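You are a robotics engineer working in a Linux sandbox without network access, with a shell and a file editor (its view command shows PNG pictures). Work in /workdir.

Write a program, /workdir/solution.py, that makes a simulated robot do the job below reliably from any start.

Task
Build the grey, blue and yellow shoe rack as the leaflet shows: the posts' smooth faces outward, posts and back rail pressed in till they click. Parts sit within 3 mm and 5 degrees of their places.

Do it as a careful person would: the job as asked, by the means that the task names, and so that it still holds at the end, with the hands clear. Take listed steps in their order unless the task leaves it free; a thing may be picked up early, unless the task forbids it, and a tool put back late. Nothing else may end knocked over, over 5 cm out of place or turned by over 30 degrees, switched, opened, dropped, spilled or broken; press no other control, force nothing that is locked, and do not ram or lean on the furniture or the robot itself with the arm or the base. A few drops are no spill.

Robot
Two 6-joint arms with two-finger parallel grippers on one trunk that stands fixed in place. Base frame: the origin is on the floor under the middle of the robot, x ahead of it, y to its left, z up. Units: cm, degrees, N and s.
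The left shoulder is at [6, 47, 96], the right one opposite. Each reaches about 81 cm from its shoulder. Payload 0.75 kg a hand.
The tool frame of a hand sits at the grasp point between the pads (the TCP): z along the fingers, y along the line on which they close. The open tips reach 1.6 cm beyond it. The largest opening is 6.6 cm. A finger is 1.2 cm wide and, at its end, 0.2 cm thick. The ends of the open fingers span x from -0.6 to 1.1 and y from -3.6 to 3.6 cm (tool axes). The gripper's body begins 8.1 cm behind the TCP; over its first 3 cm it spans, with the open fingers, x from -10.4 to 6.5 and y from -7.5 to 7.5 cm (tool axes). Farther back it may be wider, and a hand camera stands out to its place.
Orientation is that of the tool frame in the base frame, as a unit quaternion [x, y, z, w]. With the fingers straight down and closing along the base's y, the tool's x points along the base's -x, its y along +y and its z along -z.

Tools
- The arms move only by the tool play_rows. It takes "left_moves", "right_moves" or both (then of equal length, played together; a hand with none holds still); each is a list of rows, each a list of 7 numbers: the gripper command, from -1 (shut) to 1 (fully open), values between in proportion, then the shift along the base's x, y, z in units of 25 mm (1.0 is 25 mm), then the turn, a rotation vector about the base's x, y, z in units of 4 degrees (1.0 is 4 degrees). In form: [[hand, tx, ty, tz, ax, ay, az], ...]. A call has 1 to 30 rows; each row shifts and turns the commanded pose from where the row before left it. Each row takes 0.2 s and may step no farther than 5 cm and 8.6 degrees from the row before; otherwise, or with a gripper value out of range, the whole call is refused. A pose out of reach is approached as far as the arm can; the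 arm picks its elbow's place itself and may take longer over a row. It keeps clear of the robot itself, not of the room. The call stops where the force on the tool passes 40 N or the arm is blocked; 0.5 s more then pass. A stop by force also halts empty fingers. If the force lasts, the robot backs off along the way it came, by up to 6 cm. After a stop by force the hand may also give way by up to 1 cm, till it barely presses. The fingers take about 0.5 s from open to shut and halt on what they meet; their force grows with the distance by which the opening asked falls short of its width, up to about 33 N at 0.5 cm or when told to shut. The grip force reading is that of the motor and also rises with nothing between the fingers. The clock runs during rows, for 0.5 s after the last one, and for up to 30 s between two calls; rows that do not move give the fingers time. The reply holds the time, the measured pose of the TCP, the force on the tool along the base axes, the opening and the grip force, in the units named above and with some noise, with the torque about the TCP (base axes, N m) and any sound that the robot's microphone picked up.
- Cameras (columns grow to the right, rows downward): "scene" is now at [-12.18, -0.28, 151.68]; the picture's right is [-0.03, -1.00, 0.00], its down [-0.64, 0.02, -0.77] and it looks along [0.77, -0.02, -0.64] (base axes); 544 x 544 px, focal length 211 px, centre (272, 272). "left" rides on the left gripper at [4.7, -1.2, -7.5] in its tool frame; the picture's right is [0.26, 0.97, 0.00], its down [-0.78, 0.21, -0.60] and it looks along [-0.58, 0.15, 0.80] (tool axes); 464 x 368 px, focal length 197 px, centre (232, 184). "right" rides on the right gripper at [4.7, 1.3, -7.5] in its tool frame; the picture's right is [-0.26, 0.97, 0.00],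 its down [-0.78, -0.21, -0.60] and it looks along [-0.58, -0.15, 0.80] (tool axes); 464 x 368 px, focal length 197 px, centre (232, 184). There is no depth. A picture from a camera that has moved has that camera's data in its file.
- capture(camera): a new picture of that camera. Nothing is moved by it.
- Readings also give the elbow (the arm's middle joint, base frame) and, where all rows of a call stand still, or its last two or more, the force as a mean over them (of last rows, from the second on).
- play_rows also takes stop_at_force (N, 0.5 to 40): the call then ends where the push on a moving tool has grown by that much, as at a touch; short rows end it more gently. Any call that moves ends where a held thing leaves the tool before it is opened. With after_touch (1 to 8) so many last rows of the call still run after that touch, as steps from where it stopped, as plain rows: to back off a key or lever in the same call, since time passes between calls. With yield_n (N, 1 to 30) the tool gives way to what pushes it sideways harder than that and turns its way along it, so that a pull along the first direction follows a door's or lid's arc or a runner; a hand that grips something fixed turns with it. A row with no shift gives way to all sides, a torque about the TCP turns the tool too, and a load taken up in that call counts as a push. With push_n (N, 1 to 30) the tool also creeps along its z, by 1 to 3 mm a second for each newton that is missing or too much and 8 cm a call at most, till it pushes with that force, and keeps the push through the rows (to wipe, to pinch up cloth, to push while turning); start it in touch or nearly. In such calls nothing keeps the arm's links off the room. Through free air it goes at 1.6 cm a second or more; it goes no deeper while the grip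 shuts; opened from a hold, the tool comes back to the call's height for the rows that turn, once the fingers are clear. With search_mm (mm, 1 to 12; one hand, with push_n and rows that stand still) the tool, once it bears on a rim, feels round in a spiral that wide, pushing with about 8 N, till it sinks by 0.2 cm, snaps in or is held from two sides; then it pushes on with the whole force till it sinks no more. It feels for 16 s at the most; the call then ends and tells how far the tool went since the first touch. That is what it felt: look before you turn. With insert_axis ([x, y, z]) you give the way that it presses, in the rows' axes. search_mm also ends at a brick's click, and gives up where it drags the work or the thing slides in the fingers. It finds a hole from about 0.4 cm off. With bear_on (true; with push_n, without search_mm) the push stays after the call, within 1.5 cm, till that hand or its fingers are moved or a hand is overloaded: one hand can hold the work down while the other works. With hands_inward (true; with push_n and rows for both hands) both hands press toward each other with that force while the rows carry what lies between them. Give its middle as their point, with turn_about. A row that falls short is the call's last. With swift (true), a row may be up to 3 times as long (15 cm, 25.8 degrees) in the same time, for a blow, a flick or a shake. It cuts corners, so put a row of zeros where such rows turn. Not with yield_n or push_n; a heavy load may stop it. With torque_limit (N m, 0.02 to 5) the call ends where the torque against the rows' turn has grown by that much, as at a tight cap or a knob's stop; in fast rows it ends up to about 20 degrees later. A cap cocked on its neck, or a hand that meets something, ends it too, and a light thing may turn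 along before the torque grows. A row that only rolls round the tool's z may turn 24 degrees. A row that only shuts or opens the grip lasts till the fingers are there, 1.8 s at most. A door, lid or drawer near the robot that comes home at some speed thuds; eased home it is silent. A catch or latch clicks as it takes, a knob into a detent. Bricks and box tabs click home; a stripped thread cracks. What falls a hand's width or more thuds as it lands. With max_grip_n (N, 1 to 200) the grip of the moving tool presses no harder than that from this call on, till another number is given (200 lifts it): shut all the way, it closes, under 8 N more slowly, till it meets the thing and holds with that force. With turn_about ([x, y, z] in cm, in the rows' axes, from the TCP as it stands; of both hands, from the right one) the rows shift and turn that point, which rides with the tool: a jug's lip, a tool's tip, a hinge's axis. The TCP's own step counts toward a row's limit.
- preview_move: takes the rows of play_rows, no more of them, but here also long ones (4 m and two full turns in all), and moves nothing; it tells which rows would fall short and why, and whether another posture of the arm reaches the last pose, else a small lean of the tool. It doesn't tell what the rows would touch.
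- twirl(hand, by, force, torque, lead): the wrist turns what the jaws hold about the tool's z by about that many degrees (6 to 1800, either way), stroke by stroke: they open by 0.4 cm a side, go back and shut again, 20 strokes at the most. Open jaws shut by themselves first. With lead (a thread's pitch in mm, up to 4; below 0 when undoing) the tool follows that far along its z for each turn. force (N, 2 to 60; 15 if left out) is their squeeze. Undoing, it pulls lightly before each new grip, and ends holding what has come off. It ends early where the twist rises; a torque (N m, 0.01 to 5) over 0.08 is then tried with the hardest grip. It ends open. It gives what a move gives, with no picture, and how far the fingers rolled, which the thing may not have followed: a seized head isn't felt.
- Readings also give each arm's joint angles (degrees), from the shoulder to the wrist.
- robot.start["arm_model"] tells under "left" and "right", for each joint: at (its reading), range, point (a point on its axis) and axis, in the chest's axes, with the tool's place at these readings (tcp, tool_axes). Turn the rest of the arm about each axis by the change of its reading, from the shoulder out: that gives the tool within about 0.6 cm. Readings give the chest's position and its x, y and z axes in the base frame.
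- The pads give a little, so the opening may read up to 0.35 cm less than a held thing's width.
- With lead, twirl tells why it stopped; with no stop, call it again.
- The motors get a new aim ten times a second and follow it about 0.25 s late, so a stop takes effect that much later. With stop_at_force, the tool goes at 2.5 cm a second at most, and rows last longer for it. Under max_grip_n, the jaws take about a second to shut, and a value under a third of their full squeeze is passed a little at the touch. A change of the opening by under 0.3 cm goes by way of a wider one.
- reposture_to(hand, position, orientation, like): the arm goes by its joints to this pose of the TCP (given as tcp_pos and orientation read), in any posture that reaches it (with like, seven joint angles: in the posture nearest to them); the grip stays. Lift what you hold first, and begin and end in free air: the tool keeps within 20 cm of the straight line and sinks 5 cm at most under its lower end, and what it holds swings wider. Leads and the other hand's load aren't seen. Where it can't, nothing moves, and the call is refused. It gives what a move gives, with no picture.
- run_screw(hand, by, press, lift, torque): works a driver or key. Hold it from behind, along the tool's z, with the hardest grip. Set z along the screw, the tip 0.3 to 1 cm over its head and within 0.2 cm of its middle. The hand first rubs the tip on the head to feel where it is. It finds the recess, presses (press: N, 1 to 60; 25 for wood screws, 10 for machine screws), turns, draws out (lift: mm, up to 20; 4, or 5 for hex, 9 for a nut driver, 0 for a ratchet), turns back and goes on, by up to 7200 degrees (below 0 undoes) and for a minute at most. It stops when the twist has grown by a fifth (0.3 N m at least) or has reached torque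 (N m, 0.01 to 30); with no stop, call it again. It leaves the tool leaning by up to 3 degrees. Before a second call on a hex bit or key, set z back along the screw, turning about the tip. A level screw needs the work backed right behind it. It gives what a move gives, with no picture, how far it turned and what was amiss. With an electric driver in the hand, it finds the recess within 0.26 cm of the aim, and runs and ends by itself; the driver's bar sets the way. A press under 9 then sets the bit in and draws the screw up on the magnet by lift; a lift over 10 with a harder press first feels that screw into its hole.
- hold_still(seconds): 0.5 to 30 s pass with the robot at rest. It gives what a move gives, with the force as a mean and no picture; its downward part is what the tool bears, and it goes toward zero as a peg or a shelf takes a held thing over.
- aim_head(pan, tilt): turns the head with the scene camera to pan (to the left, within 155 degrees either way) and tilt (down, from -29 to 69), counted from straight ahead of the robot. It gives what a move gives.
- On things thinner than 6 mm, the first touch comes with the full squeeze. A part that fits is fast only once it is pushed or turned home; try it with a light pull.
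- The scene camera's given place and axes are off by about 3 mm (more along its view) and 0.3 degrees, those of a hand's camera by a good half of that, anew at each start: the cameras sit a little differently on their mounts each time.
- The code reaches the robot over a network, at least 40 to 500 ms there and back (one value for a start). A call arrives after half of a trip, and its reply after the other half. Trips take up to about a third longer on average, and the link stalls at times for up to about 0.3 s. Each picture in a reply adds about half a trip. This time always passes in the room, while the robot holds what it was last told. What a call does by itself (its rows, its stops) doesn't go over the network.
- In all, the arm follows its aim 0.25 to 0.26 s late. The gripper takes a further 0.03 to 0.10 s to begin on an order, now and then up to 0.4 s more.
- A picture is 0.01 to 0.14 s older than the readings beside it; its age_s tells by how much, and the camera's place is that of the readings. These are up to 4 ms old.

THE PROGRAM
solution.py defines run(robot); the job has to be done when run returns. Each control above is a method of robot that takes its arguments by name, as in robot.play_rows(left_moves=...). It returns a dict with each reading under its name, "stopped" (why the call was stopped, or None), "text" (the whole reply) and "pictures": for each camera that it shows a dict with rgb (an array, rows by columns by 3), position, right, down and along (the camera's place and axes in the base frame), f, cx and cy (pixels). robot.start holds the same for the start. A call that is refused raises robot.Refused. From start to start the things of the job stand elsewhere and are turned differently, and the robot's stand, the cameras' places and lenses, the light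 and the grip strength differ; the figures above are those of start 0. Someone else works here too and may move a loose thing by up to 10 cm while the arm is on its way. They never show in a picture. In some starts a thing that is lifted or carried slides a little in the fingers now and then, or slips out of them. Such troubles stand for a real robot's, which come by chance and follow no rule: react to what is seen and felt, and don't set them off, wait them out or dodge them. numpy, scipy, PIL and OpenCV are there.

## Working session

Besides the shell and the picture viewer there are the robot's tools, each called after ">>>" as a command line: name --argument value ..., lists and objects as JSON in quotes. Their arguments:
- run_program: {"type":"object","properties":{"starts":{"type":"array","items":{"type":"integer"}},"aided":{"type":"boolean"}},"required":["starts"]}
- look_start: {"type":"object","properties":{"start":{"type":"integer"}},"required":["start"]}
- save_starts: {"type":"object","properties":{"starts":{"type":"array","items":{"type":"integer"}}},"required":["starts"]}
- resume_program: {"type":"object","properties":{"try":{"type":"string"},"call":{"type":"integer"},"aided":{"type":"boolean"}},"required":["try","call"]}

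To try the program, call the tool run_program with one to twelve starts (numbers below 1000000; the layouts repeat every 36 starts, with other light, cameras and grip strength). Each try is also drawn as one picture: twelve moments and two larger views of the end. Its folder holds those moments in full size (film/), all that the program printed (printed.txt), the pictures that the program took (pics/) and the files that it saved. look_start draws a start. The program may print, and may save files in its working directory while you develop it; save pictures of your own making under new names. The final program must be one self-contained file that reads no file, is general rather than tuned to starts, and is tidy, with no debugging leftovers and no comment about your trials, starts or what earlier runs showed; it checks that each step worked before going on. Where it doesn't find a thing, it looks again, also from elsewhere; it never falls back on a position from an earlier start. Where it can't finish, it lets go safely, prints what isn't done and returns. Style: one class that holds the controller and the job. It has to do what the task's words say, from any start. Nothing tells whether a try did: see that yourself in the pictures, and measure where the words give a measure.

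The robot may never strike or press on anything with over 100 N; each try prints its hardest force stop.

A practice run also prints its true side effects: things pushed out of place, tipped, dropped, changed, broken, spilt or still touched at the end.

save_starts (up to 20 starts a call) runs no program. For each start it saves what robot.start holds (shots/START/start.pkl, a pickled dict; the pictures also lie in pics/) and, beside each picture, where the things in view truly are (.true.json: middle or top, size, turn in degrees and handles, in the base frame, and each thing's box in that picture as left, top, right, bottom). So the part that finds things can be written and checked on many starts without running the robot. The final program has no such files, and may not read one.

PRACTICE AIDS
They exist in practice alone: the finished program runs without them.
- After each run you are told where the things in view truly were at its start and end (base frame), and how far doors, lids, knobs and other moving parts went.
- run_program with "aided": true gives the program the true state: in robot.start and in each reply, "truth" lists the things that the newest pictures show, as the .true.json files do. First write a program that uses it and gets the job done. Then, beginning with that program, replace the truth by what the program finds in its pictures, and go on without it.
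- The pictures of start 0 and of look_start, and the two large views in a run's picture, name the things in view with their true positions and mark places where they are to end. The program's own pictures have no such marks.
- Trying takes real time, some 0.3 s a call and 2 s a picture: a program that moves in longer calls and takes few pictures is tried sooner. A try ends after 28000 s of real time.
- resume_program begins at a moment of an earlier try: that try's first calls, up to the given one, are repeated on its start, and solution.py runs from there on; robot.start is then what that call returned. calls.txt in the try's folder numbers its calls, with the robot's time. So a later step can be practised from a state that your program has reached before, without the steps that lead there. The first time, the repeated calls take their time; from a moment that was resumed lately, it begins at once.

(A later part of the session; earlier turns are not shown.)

```bash
cd /workdir; cat src/e_core.py
```

```text
# ---------------------------------------------------------------- the job

FRICTION = np.array([0.3, 0.62, 0.37, 0.15, 0.15, 0.25])
PLAY = np.array([0.08, 0.09, 0.12, 0.14, 0.14, 0.14])
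ARM_SPREAD = np.r_[0.7, 0.6, 0.8, 1.7, 1.5, 1.7, PLAY]


def lever(T, middle, pivot):
    """Maps a twist in the axes of T about a point in it to one in the base axes about the pivot."""
    R = T[:3, :3]
    return np.block([[R, np.radians(np.cross(R.T, pivot - apply(T, middle))).T], [np.zeros((3, 3)), R]])


def spread(shift, turn):
    return np.diag(np.r_[np.ones(3) * shift, np.ones(3) * turn] ** 2)


MISFIT = {'side post': spread(0.02, 0.15), 'corner post': spread(0.02, 0.15), 'shelf': spread(0.02, 0.08),
          'rail': spread(0.03, 0.15), 'board': spread(0.1, 0.2)}


class Trouble(Exception):
    """A step did not work out."""


class ShoeRackJob:
    """Controller and job. One Kalman filter holds the arms' hidden errors, the cameras' mounts and the parts' poses."""

    def __init__(self, robot):
        self.robot, self.rng = robot, np.random.default_rng(0)
        self.cov, self.nodes, self.things, self.arms, self.eyes = np.zeros((0, 0)), [], {}, {}, {}
        for hand in SIDES:
            self.arms[hand] = self.add_node(hand, None, None, np.diag(ARM_SPREAD ** 2), terms=np.zeros(len(ARM_SPREAD)),
                                            side=np.zeros(6), q=None, grip=1.0, held=None)
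        self.take_in(robot.start)
        for name, picture in robot.start['pictures'].items():
            arm = self.arms.get(name)
            mount = inv(arm.read) @ camera_pose(picture) if arm else camera_pose(picture)
            self.eyes[name] = self.add_node(name + ' eye', arm, mount, spread(0.17, 0.2) if arm else spread(0.3, 0.3),
                                            mount=mount, grey=None, picture=picture, lens=lens_of(picture))

    # ------------------------------------------------------------ what is where

    def add_node(self, name, parent, T, cov, middle=np.zeros(3), **more):
        node = Rec(name=name, parent=parent, T=T, middle=middle, slot=slice(len(self.cov), len(self.cov) + len(cov)), **more)
        self.cov = block_diag(self.cov, cov) if self.nodes else cov
        self.nodes.append(node)
        return node

    def add_thing(self, name, kind, colour, T, cov, parent=None):
        model = KINDS[kind]
        self.things[name] = self.add_node(name, parent, T, cov, model.shape.middle, kind=kind, colour=colour, shape=model.shape,
                                          solid=model.solid, known=True)
        return self.things[name]

    def pose(self, node):
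        return node.T if node.parent is None else self.pose(node.parent) @ node.T

    def centre(self, node):
        return apply(self.pose(node), node.middle)

    def slope(self, node, pivot):
        """How a node shifts and turns about the pivot as the filter's state changes."""
        H = np.zeros((6, len(self.cov)))
        while node:
            if node.name in self.arms:
                arm = links(node.name, node.q)
                H[:, node.slot] = np.tile(np.vstack([np.radians(np.cross(arm.axes, pivot - arm.places)).T, arm.axes.T]), 2)
            else:
                H[:, node.slot] = lever(self.pose(node), node.middle, pivot)
            node = node.parent
        return H

    def doubt(self, node, against, pivot):
        """Covariance of one node's pose against another's."""
        H = self.slope(node, pivot) - self.slope(against, pivot)
        return H @ self.cov @ H.T

    def nudge(self, change):
        for node in self.nodes:
            step = change[node.slot]
            if node.name in self.arms:
                node.terms = node.terms + step
                self.set_reading(node, node.read)
            else:
                node.T = node.T @ moved(np.eye(4), step[:3], step[3:], node.middle)

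    def attach(self, node, parent):
        """Let a thing ride with another from now on, or with none."""
        T, pivot = self.pose(node), self.centre(node)
        F = np.eye(len(self.cov))
        F[node.slot] = np.linalg.solve(lever(T, node.middle, pivot), self.slope(node, pivot) - self.slope(parent, pivot))
        self.cov = F @ self.cov @ F.T
        node.parent, node.T = parent, inv(self.pose(parent)) @ T if parent else T

    def put(self, node, parent, T, cov):
        """Forget where a thing was: it is now at T against the parent."""
        self.cov[node.slot], self.cov[:, node.slot] = 0, 0
        self.cov[node.slot, node.slot] = cov
        node.parent, node.T = parent, T

    def loosen(self, node, cov, axes=None):
        """Allow that a thing has moved; cov is in its own axes or the given ones."""
        turn = np.eye(6) if axes is None else np.kron(np.eye(2), self.pose(node)[:3, :3].T @ axes)
        self.cov[node.slot, node.slot] += turn @ cov @ turn.T

    def set_reading(self, arm, read):
        """Take a new tool pose as read. Its joints are off by fixed zero errors and by play that changes as they move."""
        q = joints_for(arm.name, read) + arm.terms[:6] + arm.terms[6:]
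        if arm.q is not None:
            keep, play = np.ones(len(self.cov)), np.arange(arm.slot.stop - 6, arm.slot.stop)
            keep[play] = np.exp(-np.abs(joints_for(arm.name, read) - joints_for(arm.name, arm.read)) / 10)
            self.cov *= np.outer(keep, keep)
            self.cov[play, play] += (1 - keep[play] ** 2) * PLAY ** 2
            arm.terms = arm.terms * keep[arm.slot]
        arm.read, arm.q, arm.T = read, q, links(arm.name, q).T

    def take_in(self, reply):
        self.reply = reply
        for hand, arm in self.arms.items():
            self.set_reading(arm, frame(reply[hand + '_tcp_pos'], Rotation.from_quat(reply[hand + '_orientation']).as_matrix()))
            arm.width, arm.force = reply[hand + '_width'], np.array(reply[hand + '_ft_force'])

    def arm_solid(self, hand, grow=0.0):
        arm = self.arms[hand]
        return joined([carried(arm.T, hand_solid(hand, arm.width), grow), limb_solid(hand, arm.q)])

    def solids(self, skip=()):
        """Everything known that can be in the way, by name."""
        found = {name: carried(self.pose(thing), thing.solid) for name, thing in self.things.items() if thing.known}
        found.update({hand: self.arm_solid(hand) for hand in SIDES})
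        return {name: solid for name, solid in found.items() if name not in skip}

    def obstacles(self, skip=()):
        fixed = [boxes([(25, 120, -110, 110, 0, TABLE), (-40, 22, -62, 62, 0, 84), (-40, -4, -18, 18, 84, 165)])]
        if 'board' in self.things:
            fixed.append(boxes([(21, 45, 5, 58, 0, 33), (-25, 25, 46, 90, 0, 9)], self.pose(self.things['board'])))
        return joined(fixed + list(self.solids(skip).values()))

    # ------------------------------------------------------------ looking

    def snap(self, camera):
        """A new picture, with the camera's best known pose and what may stand in front of things."""
        eye, arm = self.eyes[camera], self.arms.get(camera)
        eye.picture = self.robot.capture(camera=camera)['pictures'][camera]
        if arm:
            self.set_reading(arm, camera_pose(eye.picture) @ inv(eye.mount))
        view = make_view(eye.picture, eye.grey)
        view.eye, view.T = eye, self.pose(eye)
        if arm:
            view.free = clear_of_fingers(view, eye.T, arm.width)
        self.cast_screens(view)
        return view

    def cast_screens(self, view):
        view.T, view.screens = self.pose(view.eye), self.solids(SIDES)
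        view.screens.update({hand: self.arm_solid(hand, 0.15) for hand, arm in self.arms.items() if arm is not view.eye.parent})

    def sight(self, view, things, enough=0.55):
        """Fit things to the newest picture and let the filter learn from those that are found. Gives their sights."""
        self.cast_screens(view)
        sights = [Rec(view=view, body=thing, T=self.pose(thing), expected=self.pose(thing), pivot=self.centre(thing)) for thing in things]
        search(sights, self.sight_cov(sights), self.rng)
        refine(sights, self.sight_cov(sights))
        found = [s for s in sights if s.count >= 15 and s.support >= enough]
        if found and any(s.count and s.support < enough for s in sights):
            refine(found, self.sight_cov(found), (2, 1.5))
        if found:
            self.learn(found)
        return sights

    def sight_slope(self, sights):
        return np.vstack([self.slope(s.body, s.pivot) - self.slope(s.view.eye, s.pivot) for s in sights])

    def sight_cov(self, sights):
        H = self.sight_slope(sights)
        return H @ self.cov @ H.T + block_diag(*[MISFIT[s.body.kind] for s in sights])

    def learn(self, sights):
        view, total = sights[0].view, np.zeros(len(self.cov))
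        info, pull = block_diag(*[s.info for s in sights]), np.concatenate([s.pull for s in sights])
        for _ in range(3):
            back = view.T @ inv(self.pose(view.eye))
            miss = np.concatenate([twist_to(back @ self.pose(s.body), s.T, s.pivot) for s in sights])
            H = self.sight_slope(sights)
            gain = self.cov @ H.T @ np.linalg.inv(np.eye(len(info)) + info @ self.sight_cov(sights))
            change = gain @ (info @ (miss + H @ total) + pull) - total
            total += change
            self.nudge(change)
        self.cov -= gain @ info @ H @ self.cov
        self.cov = (self.cov + self.cov.T) / 2

    # ------------------------------------------------------------ moving

    def riders(self, hand):
        """Spheres that ride with the tool: the hand and what it holds."""
        arm = self.arms[hand]
        spheres = [hand_spheres(hand, round(arm.width, 1))]
        if arm.held:
            spheres.append(beads(carried(arm.held.T, arm.held.solid), 1.2 if arm.held.kind == 'shelf' else 0.55))
        return np.vstack(spheres)

    def play(self, hand, rows, **options):
        for first in range(0, len(rows), 30):
            self.take_in(self.robot.play_rows(**{hand + '_moves': np.asarray(rows[first:first + 30], float).tolist()}, **options))
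            if self.reply['stopped']:
                break
        return self.reply['stopped']

    def follow(self, hand, path, **options):
        """Go through the postures, leading each joint by its friction. Gives why the arm stopped early, if it did."""
        arm = self.arms[hand]
        start, side, aims = arm.q, arm.side, [arm.q + FRICTION * arm.side]
        for before, q in zip([start, *path], path):
            side = np.clip(side + np.sign(q - before) * ramp(np.abs(q - before), 0.02, 0.1) * 2, -1, 1)
            aims.append(q + FRICTION * side)
        poses, rows = links(hand, np.array(aims) - arm.terms[:6] - arm.terms[6:]).T, []
        for A, B in zip(poses, poses[1:]):
            shift, turn = gap(A, B)
            count = int(max(norm(shift) / 4.9, norm(turn) / 8.5)) + 1
            rows += [np.r_[arm.grip, shift / 2.5 / count, turn / 4 / count]] * count
        arm.side = side
        return self.play(hand, rows + [np.r_[arm.grip, np.zeros(6)]] * 2, **options)

    def paced(self, hand, postures, step):
        """Postures along a fine path, a row apart, starting and ending gently."""
        poses = links(hand, postures).T
        turns = np.degrees(Rotation.from_matrix(poses[1:, :3, :3] @ np.swapaxes(poses[:-1, :3, :3], 1, 2)).magnitude())
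        cost = np.max([norm(np.diff(poses[:, :3, 3], axis=0)), turns / 2, np.abs(np.diff(postures, axis=0)).max(1) / 3], 0)
        gone = np.r_[0, np.cumsum(cost + 1e-9)]
        count = int(np.ceil(gone[-1] / step)) + (2 if gone[-1] > 2.5 else 0)
        speed = np.minimum(np.minimum(np.arange(count) + 1, count - np.arange(count)) / 3, 1)
        return np.column_stack([np.interp(gone[-1] * np.cumsum(speed) / speed.sum(), gone, column) for column in postures.T])

    def travel(self, hand, T, skip=()):
        """Go to a pose by a clear way."""
        arm, goal = self.arms[hand], joints_for(hand, T)
        solid, spheres = self.obstacles([hand, arm.held and arm.held.name, *skip]), self.riders(hand)
        stops = route(arm.q, goal, lambda q: room_for(hand, q, spheres, solid, 2.6), self.rng) if slack(goal) > -6 else None
        if stops is None:
            raise Trouble(f'no way for the {hand} arm')
        fine = np.vstack([arm.q] + [strides(a, b, 1.5)[1:] for a, b in zip(stops, stops[1:])])
        if self.follow(hand, self.paced(hand, fine, 4.0)):
            raise Trouble(f'the {hand} arm was stopped: {self.reply["stopped"]}')

    def slide(self, hand, T, step=1.5, **options):
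        """Go to a pose in a straight line."""
        start = self.arms[hand].T
        shift, turn = gap(start, T)
        count = int(max(norm(shift), norm(turn) / 2) / step) + 1
        return self.follow(hand, [joints_for(hand, moved(start, shift * k, turn * k)) for k in np.linspace(0, 1, count + 1)[1:]], **options)

    def settle(self, hand, T, within=0.12, tries=3, point=np.zeros(3)):
        """Close in on a pose till a point of the tool is within so many cm of its place."""
        for _ in range(tries):
            now = self.arms[hand].T
            if norm(apply(now, point) - apply(T, point)) < within and norm(gap(now, T)[1]) < 5 * within:
                break
            self.slide(hand, T)

    def set_grip(self, hand, width, **options):
        arm = self.arms[hand]
        arm.grip = float(np.clip(width / 3.3 - 1, -1, 1))
        self.play(hand, [np.r_[arm.grip, np.zeros(6)]] * 2, **options)
```

```bash
cd /workdir; cat src/f_plan.py src/g_hands.py
```

```text
    # ------------------------------------------------------------ choosing grips and places

    def grip_costs(self, hand, thing, T, rise):
        """What each grip costs for a part at T that comes in or goes out from rise cm above; inf where it won't do."""
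        grips = grips_of(thing.kind)
        tools = T @ grips.T
        q = joints_for(hand, np.stack([tools, backed(tools, BACK), frame(rise * EZ) @ tools], 1))
        loose, cost = slack(q).min(1), np.full(len(tools), np.inf)
        solid = self.obstacles([thing.name, *SIDES])
        for width in np.unique(grips.width[loose > 2]):
            some = np.flatnonzero((loose > 2) & (grips.width == width))
            spheres = hand_spheres(hand, width + OPENING)
            # The fingertips may come close to things; the rest of the hand needs more room.
            spheres = spheres + np.outer(0.25 * ramp(-spheres[:, 2], -1, 1) + 0.55 * ramp(-spheres[:, 2], 2, 8), (0, 0, 0, 1))
            room = room_for(hand, q[some].reshape(-1, 6), spheres, solid, 1.5).reshape(-1, 3).min(1)
            cost[some] = np.where(room > 0.05, 0.8 * (1 - ramp(room, 0, 1.2)) + 1.2 * (1 - ramp(loose[some], 2, 14)), np.inf)
        return cost

    def meeting(self, thing, tools, widths):
        """A pose in the air at which both hands can hold a part, by the given tool poses against it."""
        count, board = 1500, self.pose(self.things['board'])[:3, 3]
        ways = {hand: tool[:3, 2] for hand, tool in tools.items()}
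        across = unit(ways['right'] - ways['left'])
        onward = unit(np.cross(across, np.cross(ways['right'] + ways['left'] + 1e-3, across)))
        turns = spin(1, self.rng.uniform(-180, 180, count) * (1 if ways['left'] @ ways['right'] < -0.6 else 0.35) + 40)
        turns = Rotation.from_rotvec(self.rng.normal(size=(count, 3)) * 18, degrees=True).as_matrix() @ turns
        places = self.rng.uniform((board[0] - 10, -12, 86), (board[0] + 12, 12, 124), (count, 3))
        poses = frame(places, turns @ np.array([onward, across, np.cross(onward, across)])) @ frame(-thing.middle)
        q = {hand: joints_for(hand, np.stack([poses @ tool, backed(poses @ tool, BACK)], 1)) for hand, tool in tools.items()}
        loose = np.minimum(slack(q['left']), slack(q['right'])).min(1)
        score = np.minimum(loose, 22) - 0.25 * places[:, 2] - 0.3 * np.abs(places[:, 0] - board[0])
        if thing.kind == 'shelf':
            score -= 25 * (1 - np.abs(poses[:, 2, 2]))
        best = np.flatnonzero(loose > 6)
        best = best[np.argsort(-score[best])[:200]]
        solid, part = self.obstacles([thing.name, *SIDES]), beads(thing.solid, 1.2)
        for some in (best[:30], best[30:]):
            if len(some):
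                room = [room_for(hand, q[hand][some, k], hand_spheres(hand, widths[hand] + OPENING), solid) for hand in SIDES for k in (0, 1)]
                clear = np.min([*room, clearance(apply(poses[some], part[:, :3]), part[:, 3], solid)], 0) > 3
                if clear.any():
                    return poses[some[clear.argmax()]]
        return None

    def plan_grips(self, thing, goal, rise=4.0, pressing=True):
        """The cheapest chain of (hand, grip, pose of the part when it is taken) that brings a part to the goal."""
        grips, hands = grips_of(thing.kind), list(SIDES)
        n = len(grips.width)
        cost = np.zeros((2 * n + 2, 2 * n + 2))
        source, sink = 2 * n, 2 * n + 1
        passing = np.where(grips.apart > 0.6, 3 + grips.hold + 1.5 * (1 - ramp(grips.apart, 0.6, 2)), 0)
        cost[:n, n:source], cost[n:source, :n] = passing, passing
        for k, hand in enumerate(hands):
            if thing.parent is self.arms[hand]:
                cost[source, k * n + thing.grip] = 1
            elif thing.parent not in self.arms.values():
                cost[source, k * n:k * n + n] = 1 + grips.hold + self.grip_costs(hand, thing, self.pose(thing), 3.0)
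            cost[k * n:k * n + n, sink] = 1 + grips.press * pressing + self.grip_costs(hand, thing, goal, rise)
        cost[~np.isfinite(cost)] = 0
        meetings = {}
        for _ in range(40):
            lengths, before = dijkstra(cost, indices=source, return_predecessors=True)
            if not np.isfinite(lengths[sink]):
                break
            chain = [before[sink]]
            while before[chain[0]] != source:
                chain.insert(0, before[chain[0]])
            for a, b in zip(chain, chain[1:]):
                if (a, b) not in meetings:
                    tools = {hands[k // n]: grips.T[k % n] for k in (a, b)}
                    if a == chain[0] and thing.parent is self.arms[hands[a // n]]:
                        tools[hands[a // n]] = inv(thing.T)
                    meetings[a, b] = self.meeting(thing, tools, {hands[k // n]: grips.width[k % n] for k in (a, b)})
                if meetings[a, b] is None:
                    cost[a, b] = cost[b, a] = 0
                    break
            else:
                poses = [self.pose(thing)] + [meetings[pair] for pair in zip(chain, chain[1:])]
                return Rec(cost=lengths[sink], steps=[(hands[k // n], k % n, T) for k, T in zip(chain, poses)])
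        raise Trouble(f'no grip takes the {thing.name} to its place')

    def viewpoint(self, hand, points, skip, near=15.0, far=30.0, avoid=None):
        """A clear tool pose from which the hand's camera sees the points well."""
        count, arm, at = 4000, self.arms[hand], points.mean(0)
        if not arm.held and arm.grip < 1:
            self.set_grip(hand, 6.6)
        way = unit(self.rng.normal(size=(count, 3)) * (1, 1, 0.7) + unit(at - shoulder(hand)) * (1, 1, 0) - (0, 0, 0.6))
        down = unit(np.cross(way, np.cross(self.rng.normal(size=(count, 3)) - 0.7 * EZ, way)))
        R = np.stack([down, np.cross(way, down), way], -1) @ spin(1, self.rng.uniform(6, 30, count))
        distance = near + (far - near) * self.rng.uniform(size=count) ** 1.5
        eyes = at - way * distance[:, None]
        tools = frame(eyes - R @ self.eyes[hand].T[:3, 3], R)
        q = joints_for(hand, tools)
        score = -distance / near - norm(q - arm.q) / 400 - 2 * np.maximum(np.abs(way[:, 2] + 0.5) - 0.2, 0)
        if avoid is not None:
            score -= 2 * np.maximum(way @ avoid, 0) ** 2
        best, eye = np.flatnonzero(slack(q) > 5), self.eyes[hand]
        uv = pixels(eye.lens, apply(inv(tools[best] @ eye.T), points))
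        score[best] += 3 * np.mean(lookup(clear_of_fingers(eye.lens, eye.T, arm.width), uv) * inside(eye.lens, uv, 12), -1)
        best = best[np.argsort(-score[best])]
        solid, screens, choice = self.obstacles([hand, arm.held and arm.held.name]), joined(self.solids([hand, *skip]).values()), None
        for first in range(0, len(best), 60):
            if choice and choice[0] > score[best[first]] - 0.3:
                break
            some = best[first:first + 60]
            for k in some[room_for(hand, q[some], self.riders(hand), solid) > 2.8][:20]:
                merit = score[k] - 3 * shadowed(eyes[k], points, screens).mean()
                if choice is None or merit > choice[0]:
                    choice = merit, tools[k]
        if choice is None:
            raise Trouble(f'no viewpoint for the {hand} camera')
        return choice[1]

    # ------------------------------------------------------------ taking and passing

    def landmarks(self, view, but):
        """The few resting things that fix the camera's pose best."""
        ranked = []
        for thing in self.things.values():
            if thing.known and thing not in but and thing.parent not in self.arms.values() and thing.kind != 'board':
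                points = apply(self.pose(thing), thing.shape.V[::max(len(thing.shape.V) // 25, 1)])
                size = {'shelf': 4, 'rail': 1.5}.get(thing.kind, 1) / norm(self.centre(thing) - view.T[:3, 3])
                ranked.append((size * in_sight(view, points, [thing.name]).mean(), thing))
        return [thing for merit, thing in sorted(ranked, key=lambda pair: -pair[0])[:3] if merit > 0.005]

    def look(self, camera, *things):
        """Take a picture and find the things in it, one after the other. Gives their sights."""
        view = self.snap(camera)
        marks = self.landmarks(view, things)
        if marks:
            self.sight(view, marks)
        return [self.sight(view, [thing])[0] for thing in things]

    def park(self, hand):
        home = frame((26, -40 * SIDES[hand], 116), np.diag([-1.0, 1, -1]))
        if norm(gap(self.arms[hand].T, home)[0]) > 3:
            self.travel(hand, home)

    def take(self, hand, thing, grip):
        """Close a hand on a part that lies, stands or is held by the other hand."""
        arm, grips, giver = self.arms[hand], grips_of(thing.kind), self.arms[other(hand)]
        tool, width = grips.T[grip], grips.width[grip]
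        self.set_grip(hand, width + OPENING)
        self.travel(hand, backed(self.pose(thing) @ tool, BACK))
        self.look(hand, thing)
        self.slide(hand, backed(self.pose(thing) @ tool, BACK))
        self.slide(hand, self.pose(thing) @ tool, stop_at_force=15)
        self.settle(hand, self.pose(thing) @ tool)
        self.set_grip(hand, 0)
        if not width - 0.6 < arm.width < width + 0.6:
            print('odd width', arm.width, width)
        held = inv(arm.T) @ self.pose(thing)
        if giver.held is thing:
            self.let_go(giver.name)
        # The pads centre the part and lay it flat between them; along them it stays as it was.
        shift, turn = gap(np.eye(4), held @ tool)
        self.put(thing, arm, frame(shift * (1, 0, 1), rot(turn * (0, 1, 0))) @ inv(tool), np.zeros((6, 6)))
        self.unsettle(thing, 1.0)
        arm.held, thing.grip = thing, grip

    def unsettle(self, thing, amount):
        """Allow that a held part has slid and swung about the point where it is gripped."""
        arm = thing.parent
        turn = np.linalg.solve(lever(self.pose(thing), thing.middle, arm.T[:3, 3]), lever(arm.T, np.zeros(3), arm.T[:3, 3]))
        self.loosen(thing, amount ** 2 * turn @ spread((0.2, 0.1, 0.2), (1.5, 2.5, 2.0)) @ turn.T)

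    def let_go(self, hand):
        arm = self.arms[hand]
        self.set_grip(hand, arm.width + OPENING)
        arm.held = None
        self.slide(hand, backed(arm.T, BACK))

    def bring(self, thing, T):
        """Carry a held part to a pose."""
        self.travel(thing.parent.name, T @ inv(thing.T))

    def fetch(self, thing, goal):
        """Get a part into the hand, and the grip, that can put it in its place."""
        while True:
            steps = self.plan_grips(thing, goal).steps
            if thing.parent not in self.arms.values():
                hand, grip, _ = steps[0]
                self.park(other(hand))
                self.take(hand, thing, grip)
                self.slide(hand, moved(self.arms[hand].T, (6.5 if thing.kind == 'shelf' else 3.5) * EZ), 1.0)
            elif len(steps) > 1:
                hand, grip, T = steps[1]
                self.park(hand)
                self.bring(thing, T)
                self.take(hand, thing, grip)
            else:
                return thing.parent.name
```

```bash
cd /workdir; cat dev/tail.py dev/x4.py dev/x2.py dev/mk.sh dev/dv.py dev/tr.py dev/fake.py
```

```text
# ================================================================ development aids
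import pickle, time, os, traceback
np.set_printoptions(precision=2, suppress=True, linewidth=170)
cv2.setNumThreads(1)
DOWN = np.diag([-1., 1, -1])


class Recorder:
    def __init__(s, robot):
        s.robot, s.start, s.calls, s.Refused = robot, robot.start, [], robot.Refused
        s.truth = {}; s.note(robot.start)
    def note(s, r):
        if r.get('truth'): s.truth = r['truth']
    def __getattr__(s, name):
        def call(**k):
            r = getattr(s.robot, name)(**k); s.note(r)
            s.calls.append((name, k, {a: ({c: {x: y for x, y in p.items() if x != 'rgb'} for c, p in b.items()} if a == 'pictures' else b) for a, b in r.items()}))
            return r
        return call


def extra(reply):
    return ' | '.join(l for l in reply['text'].split('\n') if not l.startswith(('left_', 'right_', 'chest', 'head pan', 'time_s', 'left joints', 'right joints')))


def draw(v, items, sc=1, gam=0.8):
    im = (255 * (v.rgb[:, :, ::-1] / 255.) ** gam).astype(np.uint8)
    im[v.free < 0.5] //= 2
    im = cv2.resize(im, None, fx=sc, fy=sc, interpolation=cv2.INTER_CUBIC)
    for body, T, col in items:
        s = outline(v, body, T, 3 / sc); X, uv, n, _ = placed(v, T, s, np.zeros(3))
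        p = np.round((uv[s.kind != 1] + 0.5) * sc - 0.5).astype(int); im[p[:, 1], p[:, 0]] = col
    return im


class Dev(ShoeRackJob):
    pics = True
    def __init__(s, robot):
        s.seen = []; s.t0 = time.process_time(); s.view_items = None
        super().__init__(Recorder(robot))
    def n(s): return len(s.robot.calls)
    def sight(s, view, things, *a, **k):
        out = super().sight(view, things, *a, **k)
        arm = view.eye.parent
        s.seen.append(dict(n=s.n(), cam=view.eye.name.split()[0], T=view.T, post=s.pose(view.eye), mount=view.eye.mount, grey=view.eye.grey,
                           arms={h: (a.q, a.side, a.width, a.held and a.held.name) for h, a in s.arms.items()},
                           sights=[dict(name=x.body.name, T=x.T, expected=x.expected, pivot=x.pivot, info=x.info, pull=x.pull, support=x.support, count=x.count, holes=x.holes) for x in out]))
        if s.pics:
            items = [(x.body, x.T, (0, 0, 255) if x.support >= .55 else (255, 0, 255)) for x in out]
            s.view_items = items + (s.view_items[1] if s.view_items and s.view_items[0] is view else []); im = draw(view, s.view_items); s.view_items = (view, s.view_items)
            os.makedirs('dbg', exist_ok=True); cv2.imwrite('dbg/%03d.jpg' % s.n(), im, [cv2.IMWRITE_JPEG_QUALITY, 92])
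        return out
    def log(s, *a):
        with open('notes.txt', 'a') as f: print('[%d]' % s.n(), *a, file=f)
    def look(s, camera, *things):
        out = super().look(camera, *things)
        s.log('look', camera, *['%s n%d s%.2f d%s' % (x.body.name, x.count, x.support, twist_to(x.expected, x.T, x.pivot).round(1).tolist()) for x in out])
        return out
    def play(s, hand, rows, **o):
        r = super().play(hand, rows, **o)
        if extra(s.reply) or r: s.log('play', hand, o, r, extra(s.reply))
        return r
    def take(s, hand, thing, grip):
        g = grips_of(thing.kind); s.log('take', hand, thing.name, g.T[grip][:3, 3], g.T[grip][:3, 2], g.width[grip])
        super().take(hand, thing, grip); s.log('  width', s.arms[hand].width)
    def snap(s, camera):
        v = super().snap(camera)
        if s.pics: os.makedirs('dbg', exist_ok=True); cv2.imwrite('dbg/%03d.png' % s.n(), v.eye.picture['rgb'][:, :, ::-1])
        if not getattr(v.eye, 'taught', False): v.eye.taught = s.learn_grey(v)
        return v
    def calibrate(s):
        c = s.centre(s.things['grey shelf'])
        for h in SIDES:
            for k in range(3):
                s.travel(h, s.viewpoint(h, np.array([c + (0, -8 * SIDES[h], 2)]), [], 25, 35, avoid=s.arms[h].T[:3, 2] * .8)); v = s.snap(h)
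                s.sight(v, [t for t in s.things.values() if t.kind != 'board'])
            s.park(h)
    def dump(s):
        pickle.dump(dict(calls=s.robot.calls, seen=s.seen, things={n: s.pose(t) for n, t in s.things.items()}), open('log.pkl', 'wb'))
        print('cpu %.0f s, %d calls, time %.0f' % (time.process_time() - s.t0, s.n(), s.reply['time_s']))
    def true_things(s):
        """the things as the aid gives them (standing or flat ones only)"""
        tr = s.robot.truth
        g = [t for t in tr if t['name'] == 'grey rack shelf'][0]
        bl, ye = [[t for t in tr if t['name'] == c + ' rack shelf'][0] for c in ('blue', 'yellow')]
        d = np.array(bl['centre']) - ye['centre']; yaw = np.degrees(np.arctan2(-d[0], d[1]))
        W = upright(*((np.array(bl['centre']) + ye['centre']) / 2)[:2], 74.9, yaw) @ frame((4.05, 0.1, 0))
        s.add_thing('board', 'board', 'wood', W, spread((.3, .3, .05), (.05, .05, .5)))
        s.add_thing('grey shelf', 'shelf', 'grey', upright(*g['centre'][:2], 76.6, g['yaw']), spread((.1, .1, .03), (.1, .1, .5)))
        for c, t in (('blue', bl), ('yellow', ye)):
            s.add_thing(c + ' shelf', 'shelf', c, upright(*t['centre'], yaw) @ frame((0, .85, 0), STANDING), spread(.1, .7))
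        for t in tr:
            c, *k = t['name'].split(); k = ' '.join(k)
            if k in ('side post', 'corner post') and t['tilt'] < 4:
                name = t['name'] + (' 2' if t['name'] + ' 1' in s.things else ' 1')
                T = upright(*t['centre'], t['yaw']) @ (frame((.38, 0, -6.49)) if k == 'side post' else upright(1.42, 1.42, -6.49, 45))
                s.add_thing(name, k, c, T, spread(.1, 1))
            if k == 'back rail' and t['tilt'] < 4:
                s.add_thing('rail', 'rail', 'yellow', upright(*t['centre'], t['yaw']) @ frame((0, 1.85, -1.53)), spread(.1, 1))
    def rough_grey(s):
        for name, eye in s.eyes.items():
            im = eye.picture['rgb'].astype(np.float32); d = im[(im.max(2) < 80) & (im.max(2) > 20)].mean(0) + 3; d = d / d[1]
            eye.grey = (165 * d * (np.exp([-.04, 0, .04]) if name == 'scene' else np.exp([-.12, 0, .14]))).astype(np.float32)
    def learn_grey(s, view):
        g = np.linspace(-8, 8, 15); P = apply(s.pose(s.things['grey shelf']), [(x, y, 0) for x in g for y in g])
        P = P[in_sight(view, P, ['grey shelf'])]
        if len(P) > 40:
            view.eye.grey = np.median(lookup(view.rgb, pixels(view, apply(inv(view.T), P))), 0); paint(view, view.eye.grey); return True
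    def begin(s):
        s.rough_grey(); s.true_things()
        for h in SIDES:
            s.slide(h, moved(s.arms[h].T, (0, 0, 5)), 3)
        for h in SIDES:
            s.travel(h, frame((26, -40 * SIDES[h], 114), DOWN))
        r = s.robot.aim_head(pan=0, tilt=50); s.take_in(r)
        e = s.eyes['scene']; e.T = e.mount = camera_pose(s.robot.capture(camera='scene')['pictures']['scene'])
        for k in list(s.things): s.nodes.remove(s.things.pop(k))
        s.cov = s.cov[:s.nodes[-1].slot.stop, :s.nodes[-1].slot.stop]; s.true_things()
        v = s.snap('scene'); s.learn_grey(v); s.sight(v, list(s.things.values()))
    def tcp_for(s, h, eye, at, up, lean=18):
        """tool pose that puts the camera at eye, with 'at' seen lean degrees off the tool's z"""
        a = unit(np.asarray(at, float) - eye); x = -unit(up - a * (a @ up)); R = np.column_stack([x, np.cross(a, x), a]) @ rot((0, lean, 0))
        return frame(eye - R @ s.eyes[h].mount[:3, 3], R)


def run(robot):
    job = Exp(robot)
    try:
        job.go()
    except Exception:
        print(traceback.format_exc()[-900:])
    job.dump()
class Exp(Dev):
    def rel(s, post, goal):
        d = inv(goal) @ s.pose(post); return np.r_[apply(d, (-.8 if post.kind[0] == 'c' else -.45, 0, -PEG)) - (-.8 if post.kind[0] == 'c' else -.45, 0, 0), rotvec(d)]
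    def fit(s, post, shelf, site, trials):
        goal = lambda z, x=0, y=0: s.pose(shelf) @ site @ frame((x, y, z))
        hand = s.fetch(post, goal(0)); eye = other(hand); arm = s.arms[hand]
        s.park(eye); s.bring(post, goal(4.0)); s.look(hand, shelf, post)
        pts = apply(goal(0), [(-.5, y, z) for y in (-1.6, 1.6) for z in (0.3, 0.3, 2, 2, 5, 9)])
        s.travel(eye, s.viewpoint(eye, pts, [post.name, shelf.name], 13, 25)); s.look(eye, shelf, post)
        first = s.arms[eye].T[:3, 2]
        s.settle(hand, goal(2.2) @ inv(post.T), point=post.T[:3, 3]); s.look(eye, shelf, post)
        s.travel(eye, s.viewpoint(eye, pts, [post.name, shelf.name], 13, 25, avoid=first)); s.look(eye, shelf, post)
        def see(k=.3):
            r = s.rel(post, goal(0)); s.unsettle(post, k); s.loosen(shelf, spread((.05, .05, 0), (0, 0, .2))); s.look(eye, shelf, post); return r, s.rel(post, goal(0)), arm.force, s.pose(shelf)
        for k in range(trials):
            rec = dict(post=post.name, k=k)
            s.settle(hand, goal(PEG + .3) @ inv(post.T), .1, 3, point=post.T[:3, 3]); rec['hover'] = s.rel(post, goal(0))
            s.slide(hand, goal(PEG - .45) @ inv(post.T), 0.2); rec['land'] = see()
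            if rec['land'][1][2] > -.2:
                mode = rec['mode'] = k % 3
                e = -goal(0)[:3, :2] @ rec['land'][1][:2]; d = unit(e)
                if mode < 2:
                    rows = [np.r_[-1, d * .08 / 2.5, 0, 0, 0]] * int((norm(e) + .5) / .08)
                    s.play(hand, rows, **(dict(push_n=1, insert_axis=[0, 0, -1]) if mode else {}))
                else:
                    a = np.arange(25) / 8 * 2 * np.pi; P = np.column_stack([np.cos(a), np.sin(a), 0 * a]) * (.45 * np.sin(np.linspace(0, np.pi, 25)) ** .5)[:, None] + np.outer(np.minimum(np.arange(25) / 6, 1), e); P[-1] = e
                    s.play(hand, [np.r_[-1, p / 2.5, 0, 0, 0] for p in np.diff(P, axis=0)])
                rec['slid'] = see(.6)
            s.trials.append(rec); pickle.dump(s.trials, open('trials.pkl', 'wb'))
            if 'snap' in s.reply['text']: break
            s.slide(hand, moved(arm.T, (0, 0, .7 - s.rel(post, goal(0))[2])), .5); see(.6)
            if s.rel(post, goal(0))[2] < .1: s.slide(hand, moved(arm.T, (0, 0, .8)), .5); see(.6)
    def go(s):
        s.begin(); s.calibrate(); s.trials = []
        T = s.things; shelf = T['grey shelf']
        if yaw_of(shelf.T) > 0: s.fit(T['grey corner post 1'], shelf, corner_site(-1), 36)
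        else: s.fit(T['grey side post 1'], shelf, side_site(-1), 36)
class Exp(Dev):
    def rel(s, post, goal):
        d = inv(goal) @ s.pose(post); return np.r_[d[:3, 3], rotvec(d)]
    def fit(s, post, shelf, site, mode):
        goal = lambda z: s.pose(shelf) @ site @ frame((0, 0, z))
        hand = s.fetch(post, goal(0)); eye = other(hand); arm = s.arms[hand]
        s.park(eye); s.bring(post, goal(4.0)); s.look(hand, shelf, post)
        pts = apply(goal(0), [(-.5, y, z) for y in (-1.6, 1.6) for z in (0.3, 2, 5, 9)])
        s.travel(eye, s.viewpoint(eye, pts, [post.name, shelf.name])); s.look(eye, shelf, post)
        s.settle(hand, goal(2.2) @ inv(post.T), point=post.T[:3, 3]); s.look(eye, shelf, post)
        s.settle(hand, goal(1.75) @ inv(post.T), .06, 5, point=post.T[:3, 3]); s.log('hover', s.rel(post, goal(0)), arm.force)
        if mode == 0:
            s.slide(hand, goal(0.6) @ inv(post.T), 0.3, stop_at_force=8); s.log('lowered', s.rel(post, goal(0)), arm.force)
            s.unsettle(post, .5); s.loosen(shelf, spread((.1, .1, 0), (0, 0, .5))); s.look(eye, shelf, post); s.log('seen', s.rel(post, goal(0)))
        s.play(hand, [np.r_[-1, np.zeros(6)]] * 5, push_n=12, search_mm=4, insert_axis=[0, 0, -1]); s.log('searched', s.rel(post, goal(0)), arm.force)
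        s.unsettle(post, .5); s.loosen(shelf, spread((.2, .2, 0), (0, 0, 1))); s.look(eye, shelf, post); s.log('seen', s.rel(post, goal(0)))
        if s.rel(post, goal(0))[2] > 0.1:
            s.play(hand, [np.r_[-1, np.zeros(6)]] * 10, push_n=28, insert_axis=[0, 0, -1]); s.log('pushed', s.rel(post, goal(0)), arm.force)
            s.unsettle(post, .5); s.loosen(shelf, spread((.2, .2, 0), (0, 0, 1))); s.look(eye, shelf, post); s.log('seen', s.rel(post, goal(0)))
        s.attach(post, shelf); s.let_go(hand); s.loosen(post, spread(.1, 1.5)); s.loosen(shelf, spread((.2, .2, 0), (0, 0, 1))); s.look(eye, shelf, post); s.log('left', s.rel(post, goal(0)))
    def go(s):
        s.begin(); s.calibrate()
        T = s.things; shelf = T['grey shelf']; sg = 1 if yaw_of(shelf.T) < 0 else -1
        for k, (name, site) in enumerate([('grey corner post 1', corner_site(sg)), ('grey side post 1', side_site(-sg)), ('grey side post 2', side_site(sg)), ('grey corner post 2', corner_site(-sg))]):
            try: s.fit(T[name], shelf, site, k % 2)
            except Trouble as e:
                s.log('trouble', e)
                if any(a.held for a in s.arms.values()): break
#!/bin/bash
# mk.sh experiment-file : build a development solution.py
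cd /workdir; cat src/*.py dev/tail.py "$@" > solution.py; python3 -c "import ast;ast.parse(open('solution.py').read())"
"""dv.py run n1,n2,... cols [zoom cx cy]: montage of debug pictures"""
import cv2,sys,numpy as np,glob
ims=[]
for a in sys.argv[2].split(','):
    run,a=a.split(':') if ':' in a else (sys.argv[1],a)
    raw=a.endswith('r'); a=a.rstrip('r')
    f=f'/workdir/runs/{run}/dbg/{int(a):03d}.png' if raw else f'/workdir/runs/{run}/dbg/{int(a):03d}.jpg'
    im=cv2.imread(f)
    if im is None: print('no',f); continue
    if im.shape[0]>400: im=cv2.resize(im[110:326,136:408],(464,368),interpolation=cv2.INTER_CUBIC)
    else: im=np.ascontiguousarray(im[::-1,::-1])
    if len(sys.argv)>4:
        z=float(sys.argv[4]); c=(float(sys.argv[5]),float(sys.argv[6])) if len(sys.argv)>5 else (232,240)
        im=cv2.resize(cv2.getRectSubPix(im,(int(464/z),int(368/z)),c),(464,368),interpolation=cv2.INTER_CUBIC)
    cv2.putText(im,a,(5,20),0,0.6,(0,255,0),2); ims.append(im)
cols=int(sys.argv[3])
while len(ims)%cols: ims.append(np.zeros_like(ims[0]))
cv2.imwrite('/tmp/m.png',np.vstack([np.hstack(ims[i:i+cols]) for i in range(0,len(ims),cols)]))
import pickle,sys,numpy as np
np.set_printoptions(precision=2,suppress=True,linewidth=200)
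f=lambda v:' '.join('%3d'%round(100*x) for x in v[:3])
for run in sys.argv[1:]:
    print(run)
    for r in pickle.load(open(f'/workdir/runs/{run}/trials.pkl','rb')):
        l=r['land']; t='hov %s land %s |%s yaw%3d'%(f(r['hover']),f(l[0]),f(l[1]),10*l[1][5])
        if 'slid' in r: m=r['slid']; t+=' m%d %s |%s F%2d sh%2d'%(r['mode'],f(m[0]),f(m[1]),m[2][2],100*np.linalg.norm(m[3][:3,3]-l[3][:3,3]))
        print(t)
"""kinematic dry run with stale pictures: catches coding errors before using the simulator"""
import sys,pickle,json,numpy as np,os
G={}; exec(compile(open('/workdir/solution.py').read(),'solution.py','exec'),G)
Rot=G['Rotation']
class Fake:
    class Refused(Exception): pass
    def __init__(s,n):
        s.start=pickle.load(open(f'/workdir/shots/{n}/start.pkl','rb')); s.start['truth']=json.load(open(f'/workdir/shots/{n}/pics/000_scene.true.json'))['things']
        s.r={k:v for k,v in s.start.items() if k!='pictures'}; s.r['stopped']=None; s.r['text']=''
        s.mount={h:G['inv'](s.T(h))@G['camera_pose'](s.start['pictures'][h]) for h in ('left','right')}
    def T(s,h): return G['frame'](s.r[h+'_tcp_pos'],Rot.from_quat(s.r[h+'_orientation']).as_matrix())
    def play_rows(s,**k):
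        for h in ('left','right'):
            for row in k.get(h+'_moves',[]):
                assert np.linalg.norm(row[1:4])<=2 and np.linalg.norm(row[4:])<=2.15,row
                T=G['moved'](s.T(h),2.5*np.array(row[1:4]),4*np.array(row[4:]))
                s.r[h+'_tcp_pos']=T[:3,3]; s.r[h+'_orientation']=Rot.from_matrix(T[:3,:3]).as_quat(); s.r[h+'_width']=max((row[0]+1)*3.3,0.6); s.r['time_s']+=0.2
        return dict(s.r)
    def aim_head(s,**k): return dict(s.r)
    def hold_still(s,**k): return dict(s.r)
    def capture(s,camera):
        p=dict(s.start['pictures'][camera])
        if camera!='scene':
            C=s.T(camera)@s.mount[camera]; p.update(position=C[:3,3],right=C[:3,0],down=C[:3,1],along=C[:3,2])
        return {'pictures':{camera:p},'truth':[]}
if __name__=='__main__':
    os.makedirs('/tmp/fake',exist_ok=True); os.chdir('/tmp/fake')
    G['run'](Fake(int(sys.argv[1])))
```

View /workdir/start0/pics/000_scene.png

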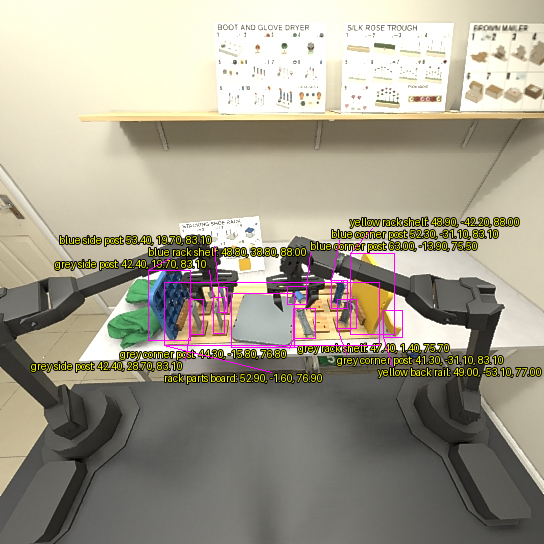

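```bash
cd /workdir; python3 dev/dv.py 017_start3 47,133,260,017_start5:46,017_start5:153,017_start5:293 3 1.6; python3 dev/tr.py 017_start3 017_start5
```

```text
017_start3
hov  -4   1  32 land -18 -11  -1 |-16  -6   3 yaw  2 m0   0   0   2 |-22  -3   4 F 8 sh 1
hov  24  -4  20 land -31  -9   3 |-29 -15   8 yaw  0 m1  47  -3   8 | 30  -1   3 F 4 sh 1
hov  -8   5  28 land -17  -2   6 |-22  -5   8 yaw -1 m2 -26 -16   4 |-31  -7   8 F 9 sh 2
hov   7 -16  14 land -37 -24   6 |-22 -25  10 yaw  1 m0   3 -19  11 | -9 -15  11 F11 sh 2
hov  -9 -13  16 land  -2  11 -39 | -3   0 -41 yaw  0
hov  -2  -5  20 land -25  12   9 |-30   4  10 yaw -1 m2 -21  -3  10 |-29   3   9 F 7 sh 3
hov  -2   4  25 land   2   8 -49 |  1  -1 -50 yaw -1
hov  -5  14  29 land -50  -1   6 |-41   1   9 yaw -1 m1  79  -2  -4 | 33   9 -12 F 1 sh11
hov  -7   0  29 land   2   2 -43 |  2  -3 -44 yaw  0
hov   4   9  32 land -11   4   6 | -8   1   7 yaw  0 m0  42 -10 -32 | 51  -7 -34 F 1 sh 0
hov   0  -6  24 land -34  16  12 |-25   8  13 yaw  0 m1  49   3  10 | 17  17   5 F 3 sh 0
hov  -3  -4  26 land -37 -18   3 |-76 -10   3 yaw  0 m2  -4  -5  -4 |-38   6  -7 F 8 sh10
hov  11   0  35 land -12   5 -52 | -7  -1 -53 yaw  0
hov   7  -7  23 land -30 -12   5 |-22 -20   6 yaw -3 m1  56  17 -32 | 40  16 -37 F 1 sh16
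hov  17 -16  22 land -24  -8  -1 |-23 -12   0 yaw -1 m2 -21  -9   1 |-22 -10   0 F 8 sh 6
hov -23  13  48 land -25   1   0 |-20   3   2 yaw  0 m0   7  -1  -2 | -5   8  -1 F12 sh 2
hov -20   9  42 land -31   2  -1 |-23   4   2 yaw -2 m1 108   9 -49 | 65  16 -57 F-1 sh20
hov  -2  -3  21 land -29  12  -4 |-27   6  -2 yaw -2 m2  -1   3  -8 |-14  14  -5 F 5 sh 6
hov -17   2  42 land   6   5  -3 |  3   2  -1 yaw  0 m0 -44  -6  -2 |-21  -2   3 F10 sh 2
hov  -3  -8  25 land  20  -2 -59 | 20   0 -61 yaw -2
hov -16  -9  53 land -44 -10   3 |-27 -10   4 yaw -2 m2  12  -8  -1 | -1   3  -3 F11 sh 0
hov   1   6  27 land -27 -13   0 |-18 -12   2 yaw -1 m0  14 -12  -2 | -2  -4  -1 F11 sh 0
hov -13  17  26 land -45  -9   1 |-30  -5   3 yaw -4 m1  84   6 -15 | 61  10 -21 F 1 sh 5
hov  -7  -5  29 land -11  -1  -1 | -8  -1   1 yaw  0 m2  -7  -6  -2 | -9   3   1 F 8 sh 2
hov  -2   6  40 land -42 -22   1 |-25 -13   3 yaw -3 m0   6 -19  -1 | -4  -4  -1 F12 sh 0
hov  -4   1  36 land -37  -4   2 |-30  -2   5 yaw  1 m1  81  10 -13 | 56   8 -18 F 1 sh 5
hov   8  -5  33 land -37 -14  -1 |-24 -13   2 yaw -5 m2 -10 -24  -4 |-12  -6  -2 F 8 sh 1
hov   5   2  16 land -15   4   1 | -9  -4   3 yaw -2 m0   5  -4   2 | -1  -1   1 F10 sh 0
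hov  -6  15  20 land -18  11   0 |-15  10   2 yaw  2 m1  61 -29 -27 | 45  -2 -35 F 0 sh16
hov   1   0  27 land -25  -4  -4 |-19   1  -1 yaw -1 m2  -9   1  -3 |-18   8  -2 F11 sh 5
hov   9  -5  12 land -32  -6   0 |-27 -13   1 yaw -3 m0  13 -11  -2 | -6  -4  -3 F 9 sh 1
hov  12   1  17 land -25  -5  -1 |-18 -10   1 yaw -4 m1  28  -2   2 | 10  -5   0 F 4 sh 0
hov  -3  -8  34 land -34 -23   0 |-17 -23   2 yaw -1 m2   4 -15  -1 | -2 -11   0 F14 sh 0
hov -22  -2  45 land -25 -11  -1 |-15 -11   1 yaw  0 m0  13  -3  -1 |  3  -2  -2 F11 sh 0
hov -12   5  38 land -36 -14   1 |-29 -16   2 yaw -1 m1  39   5   2 | 19  -3  -1 F 3 sh 0
hov   9   9  43 land -39 -10   3 |-23 -11   3 yaw -5 m2  -9  -5  -1 |-10   2   0 F10 sh 0
017_start5
hov  -2  -1  44 land  -9 -14 -17 |-10  -5 -16 yaw  5 m0  34  35 -82 | 25  23 -84 F 0 sh 7
hov -21  -3  29 land -17 -17   2 |-15 -11  -1 yaw -7 m1  18  18  -3 | 13  13  -3 F 4 sh 4
hov  11  31  18 land -43 -17  -2 |-33  -6   0 yaw -2 m2  -3 -14  -2 |-14  -6  -3 F 5 sh 1
hov  -1   1  25 land -16 -10  -5 |-13  -8  -2 yaw  1 m0  -9  -6   0 | -7  -3  -3 F 7 sh 1
hov  -2   2  29 land -17  -9  -1 |-14  -6  -2 yaw  2 m1  23  23  -4 | 21  29  -9 F 3 sh 2
hov -10   2  32 land -20 -13  -5 |-22 -23  -4 yaw -6 m2  12 -14  -6 |  3  -1  -5 F 6 sh 5
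hov  -3   1  32 land -31   3  -5 |-26  -3  -3 yaw -1 m0  -5  -2  -4 | -9   1  -5 F 7 sh 0
hov   0   7  32 land -48 -12  -4 |-41  -9  -1 yaw  1 m1  20  34  -2 | 12  37  -4 F 4 sh 1
hov  -6  13  31 land -27  -4  -3 |-22   1  -2 yaw -4 m2 -15  -4  -3 |-14  -2  -3 F 9 sh 2
hov   0   4  29 land -28 -19  -2 |-27 -16   1 yaw -2 m0   4 -19  -2 | -7 -10  -3 F 8 sh 0
hov  -4  -1  31 land -43  -7  -1 |-44  -6   3 yaw -1 m1   9  30   3 | -1  27   1 F 4 sh 3
hov  -4 -15  35 land  -5  13 -44 | -4  11 -42 yaw  0
hov  -4  -3  35 land -17 -19  16 |-21 -23   9 yaw -1 m0   1 -25   8 | -5 -23   5 F10 sh 4
hov  33  34   5 land   4   4 -28 |  1  -4 -25 yaw  0
hov   3  -6  24 land -20  -4 -36 |-20   0 -36 yaw  0
hov   0  18  22 land -22 -18   9 |-25 -19   9 yaw -2 m0 -14 -27   8 |-10 -22   6 F 9 sh 6
hov   7  -5  35 land -27 -30   3 |-20 -24   8 yaw  2 m1  67  64 -80 | 70  65 -80 F 0 sh 0
hov  -8 -21  30 land -19 -29   7 |-14 -17   9 yaw  1 m2  13 -13   8 | 14 -11   6 F 8 sh 0
hov -15 -15  36 land -18 -22   2 |-13 -20   9 yaw -1 m0  13 -11  12 | 16 -11   7 F 8 sh 0
hov   0   7  27 land -43 -19   4 |-38 -16   9 yaw -3 m1  21   9  10 | 20   8   7 F 3 sh 0
hov   8   5  21 land -24  -7   3 |-15  -5   8 yaw  0 m2  -6 -13   7 |-63 -20   7 F 8 sh68
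hov   3   5  50 land -45 -13   5 |-42 -17  11 yaw -4 m0  -4 -17  12 | -7 -12   6 F 9 sh 2
hov   8   2  30 land -25 -20   6 |-27 -17  10 yaw  1 m1  23  19   9 | 17  14   8 F 4 sh 1
hov -10  -1  31 land -32 -18   8 |-27 -20  11 yaw  0 m2 -11 -28   9 |-11 -19   9 F 6 sh 0
hov  18 -35  32 land -21 -29   8 |-15 -39  13 yaw  1 m0  -5 -38  14 | -1 -34  12 F 8 sh 0
hov -18  22  24 land  -7  -3  12 | -3  -7  12 yaw -2 m1  33   4  14 | 30  -4   9 F 2 sh 1
hov -10   0  36 land -23 -14   7 |-26 -15  11 yaw  1 m2 -15 -18   9 |-17 -11   9 F 8 sh 0
hov  12  -4  23 land -26  -4   6 |-19 -11   9 yaw  0 m0  -4 -10  11 |-13 -11   9 F 8 sh 1
hov -19 -15  35 land -30 -19   9 |-26 -19  11 yaw  0 m1  36  22  11 | 33  20   8 F 3 sh 1
hov -23 -18  34 land -23  -6   8 |-18  -7  12 yaw -2 m2  -4  -6   7 |  2   0   9 F 7 sh 0
hov -24 -12  47 land -19   5   9 |-18   5  12 yaw -4 m0 -19  10  12 |-20   3  13 F12 sh 0
hov -18  -7  41 land -24  -9   7 |-22 -12  11 yaw -3 m1  39  11  12 | 39   7   7 F 4 sh 0
hov   0  -1  32 land -25 -17   5 |-23 -18  11 yaw  0 m2 -12 -22   9 |-14 -14  10 F 8 sh 0
hov  -6  -3  31 land -43 -30   9 |-36 -28  13 yaw -5 m0  -5 -18  13 | -6 -20   9 F 7 sh 0
hov   4  -4  25 land -46 -18   5 |-34 -18  11 yaw -4 m1  34  24  12 | 24  26   9 F 3 sh 1
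hov -14  -3  34 land -56  -8   8 |-47 -16  12 yaw -4 m2  -3 -16   9 |-14  -9   7 F 8 sh 1
```

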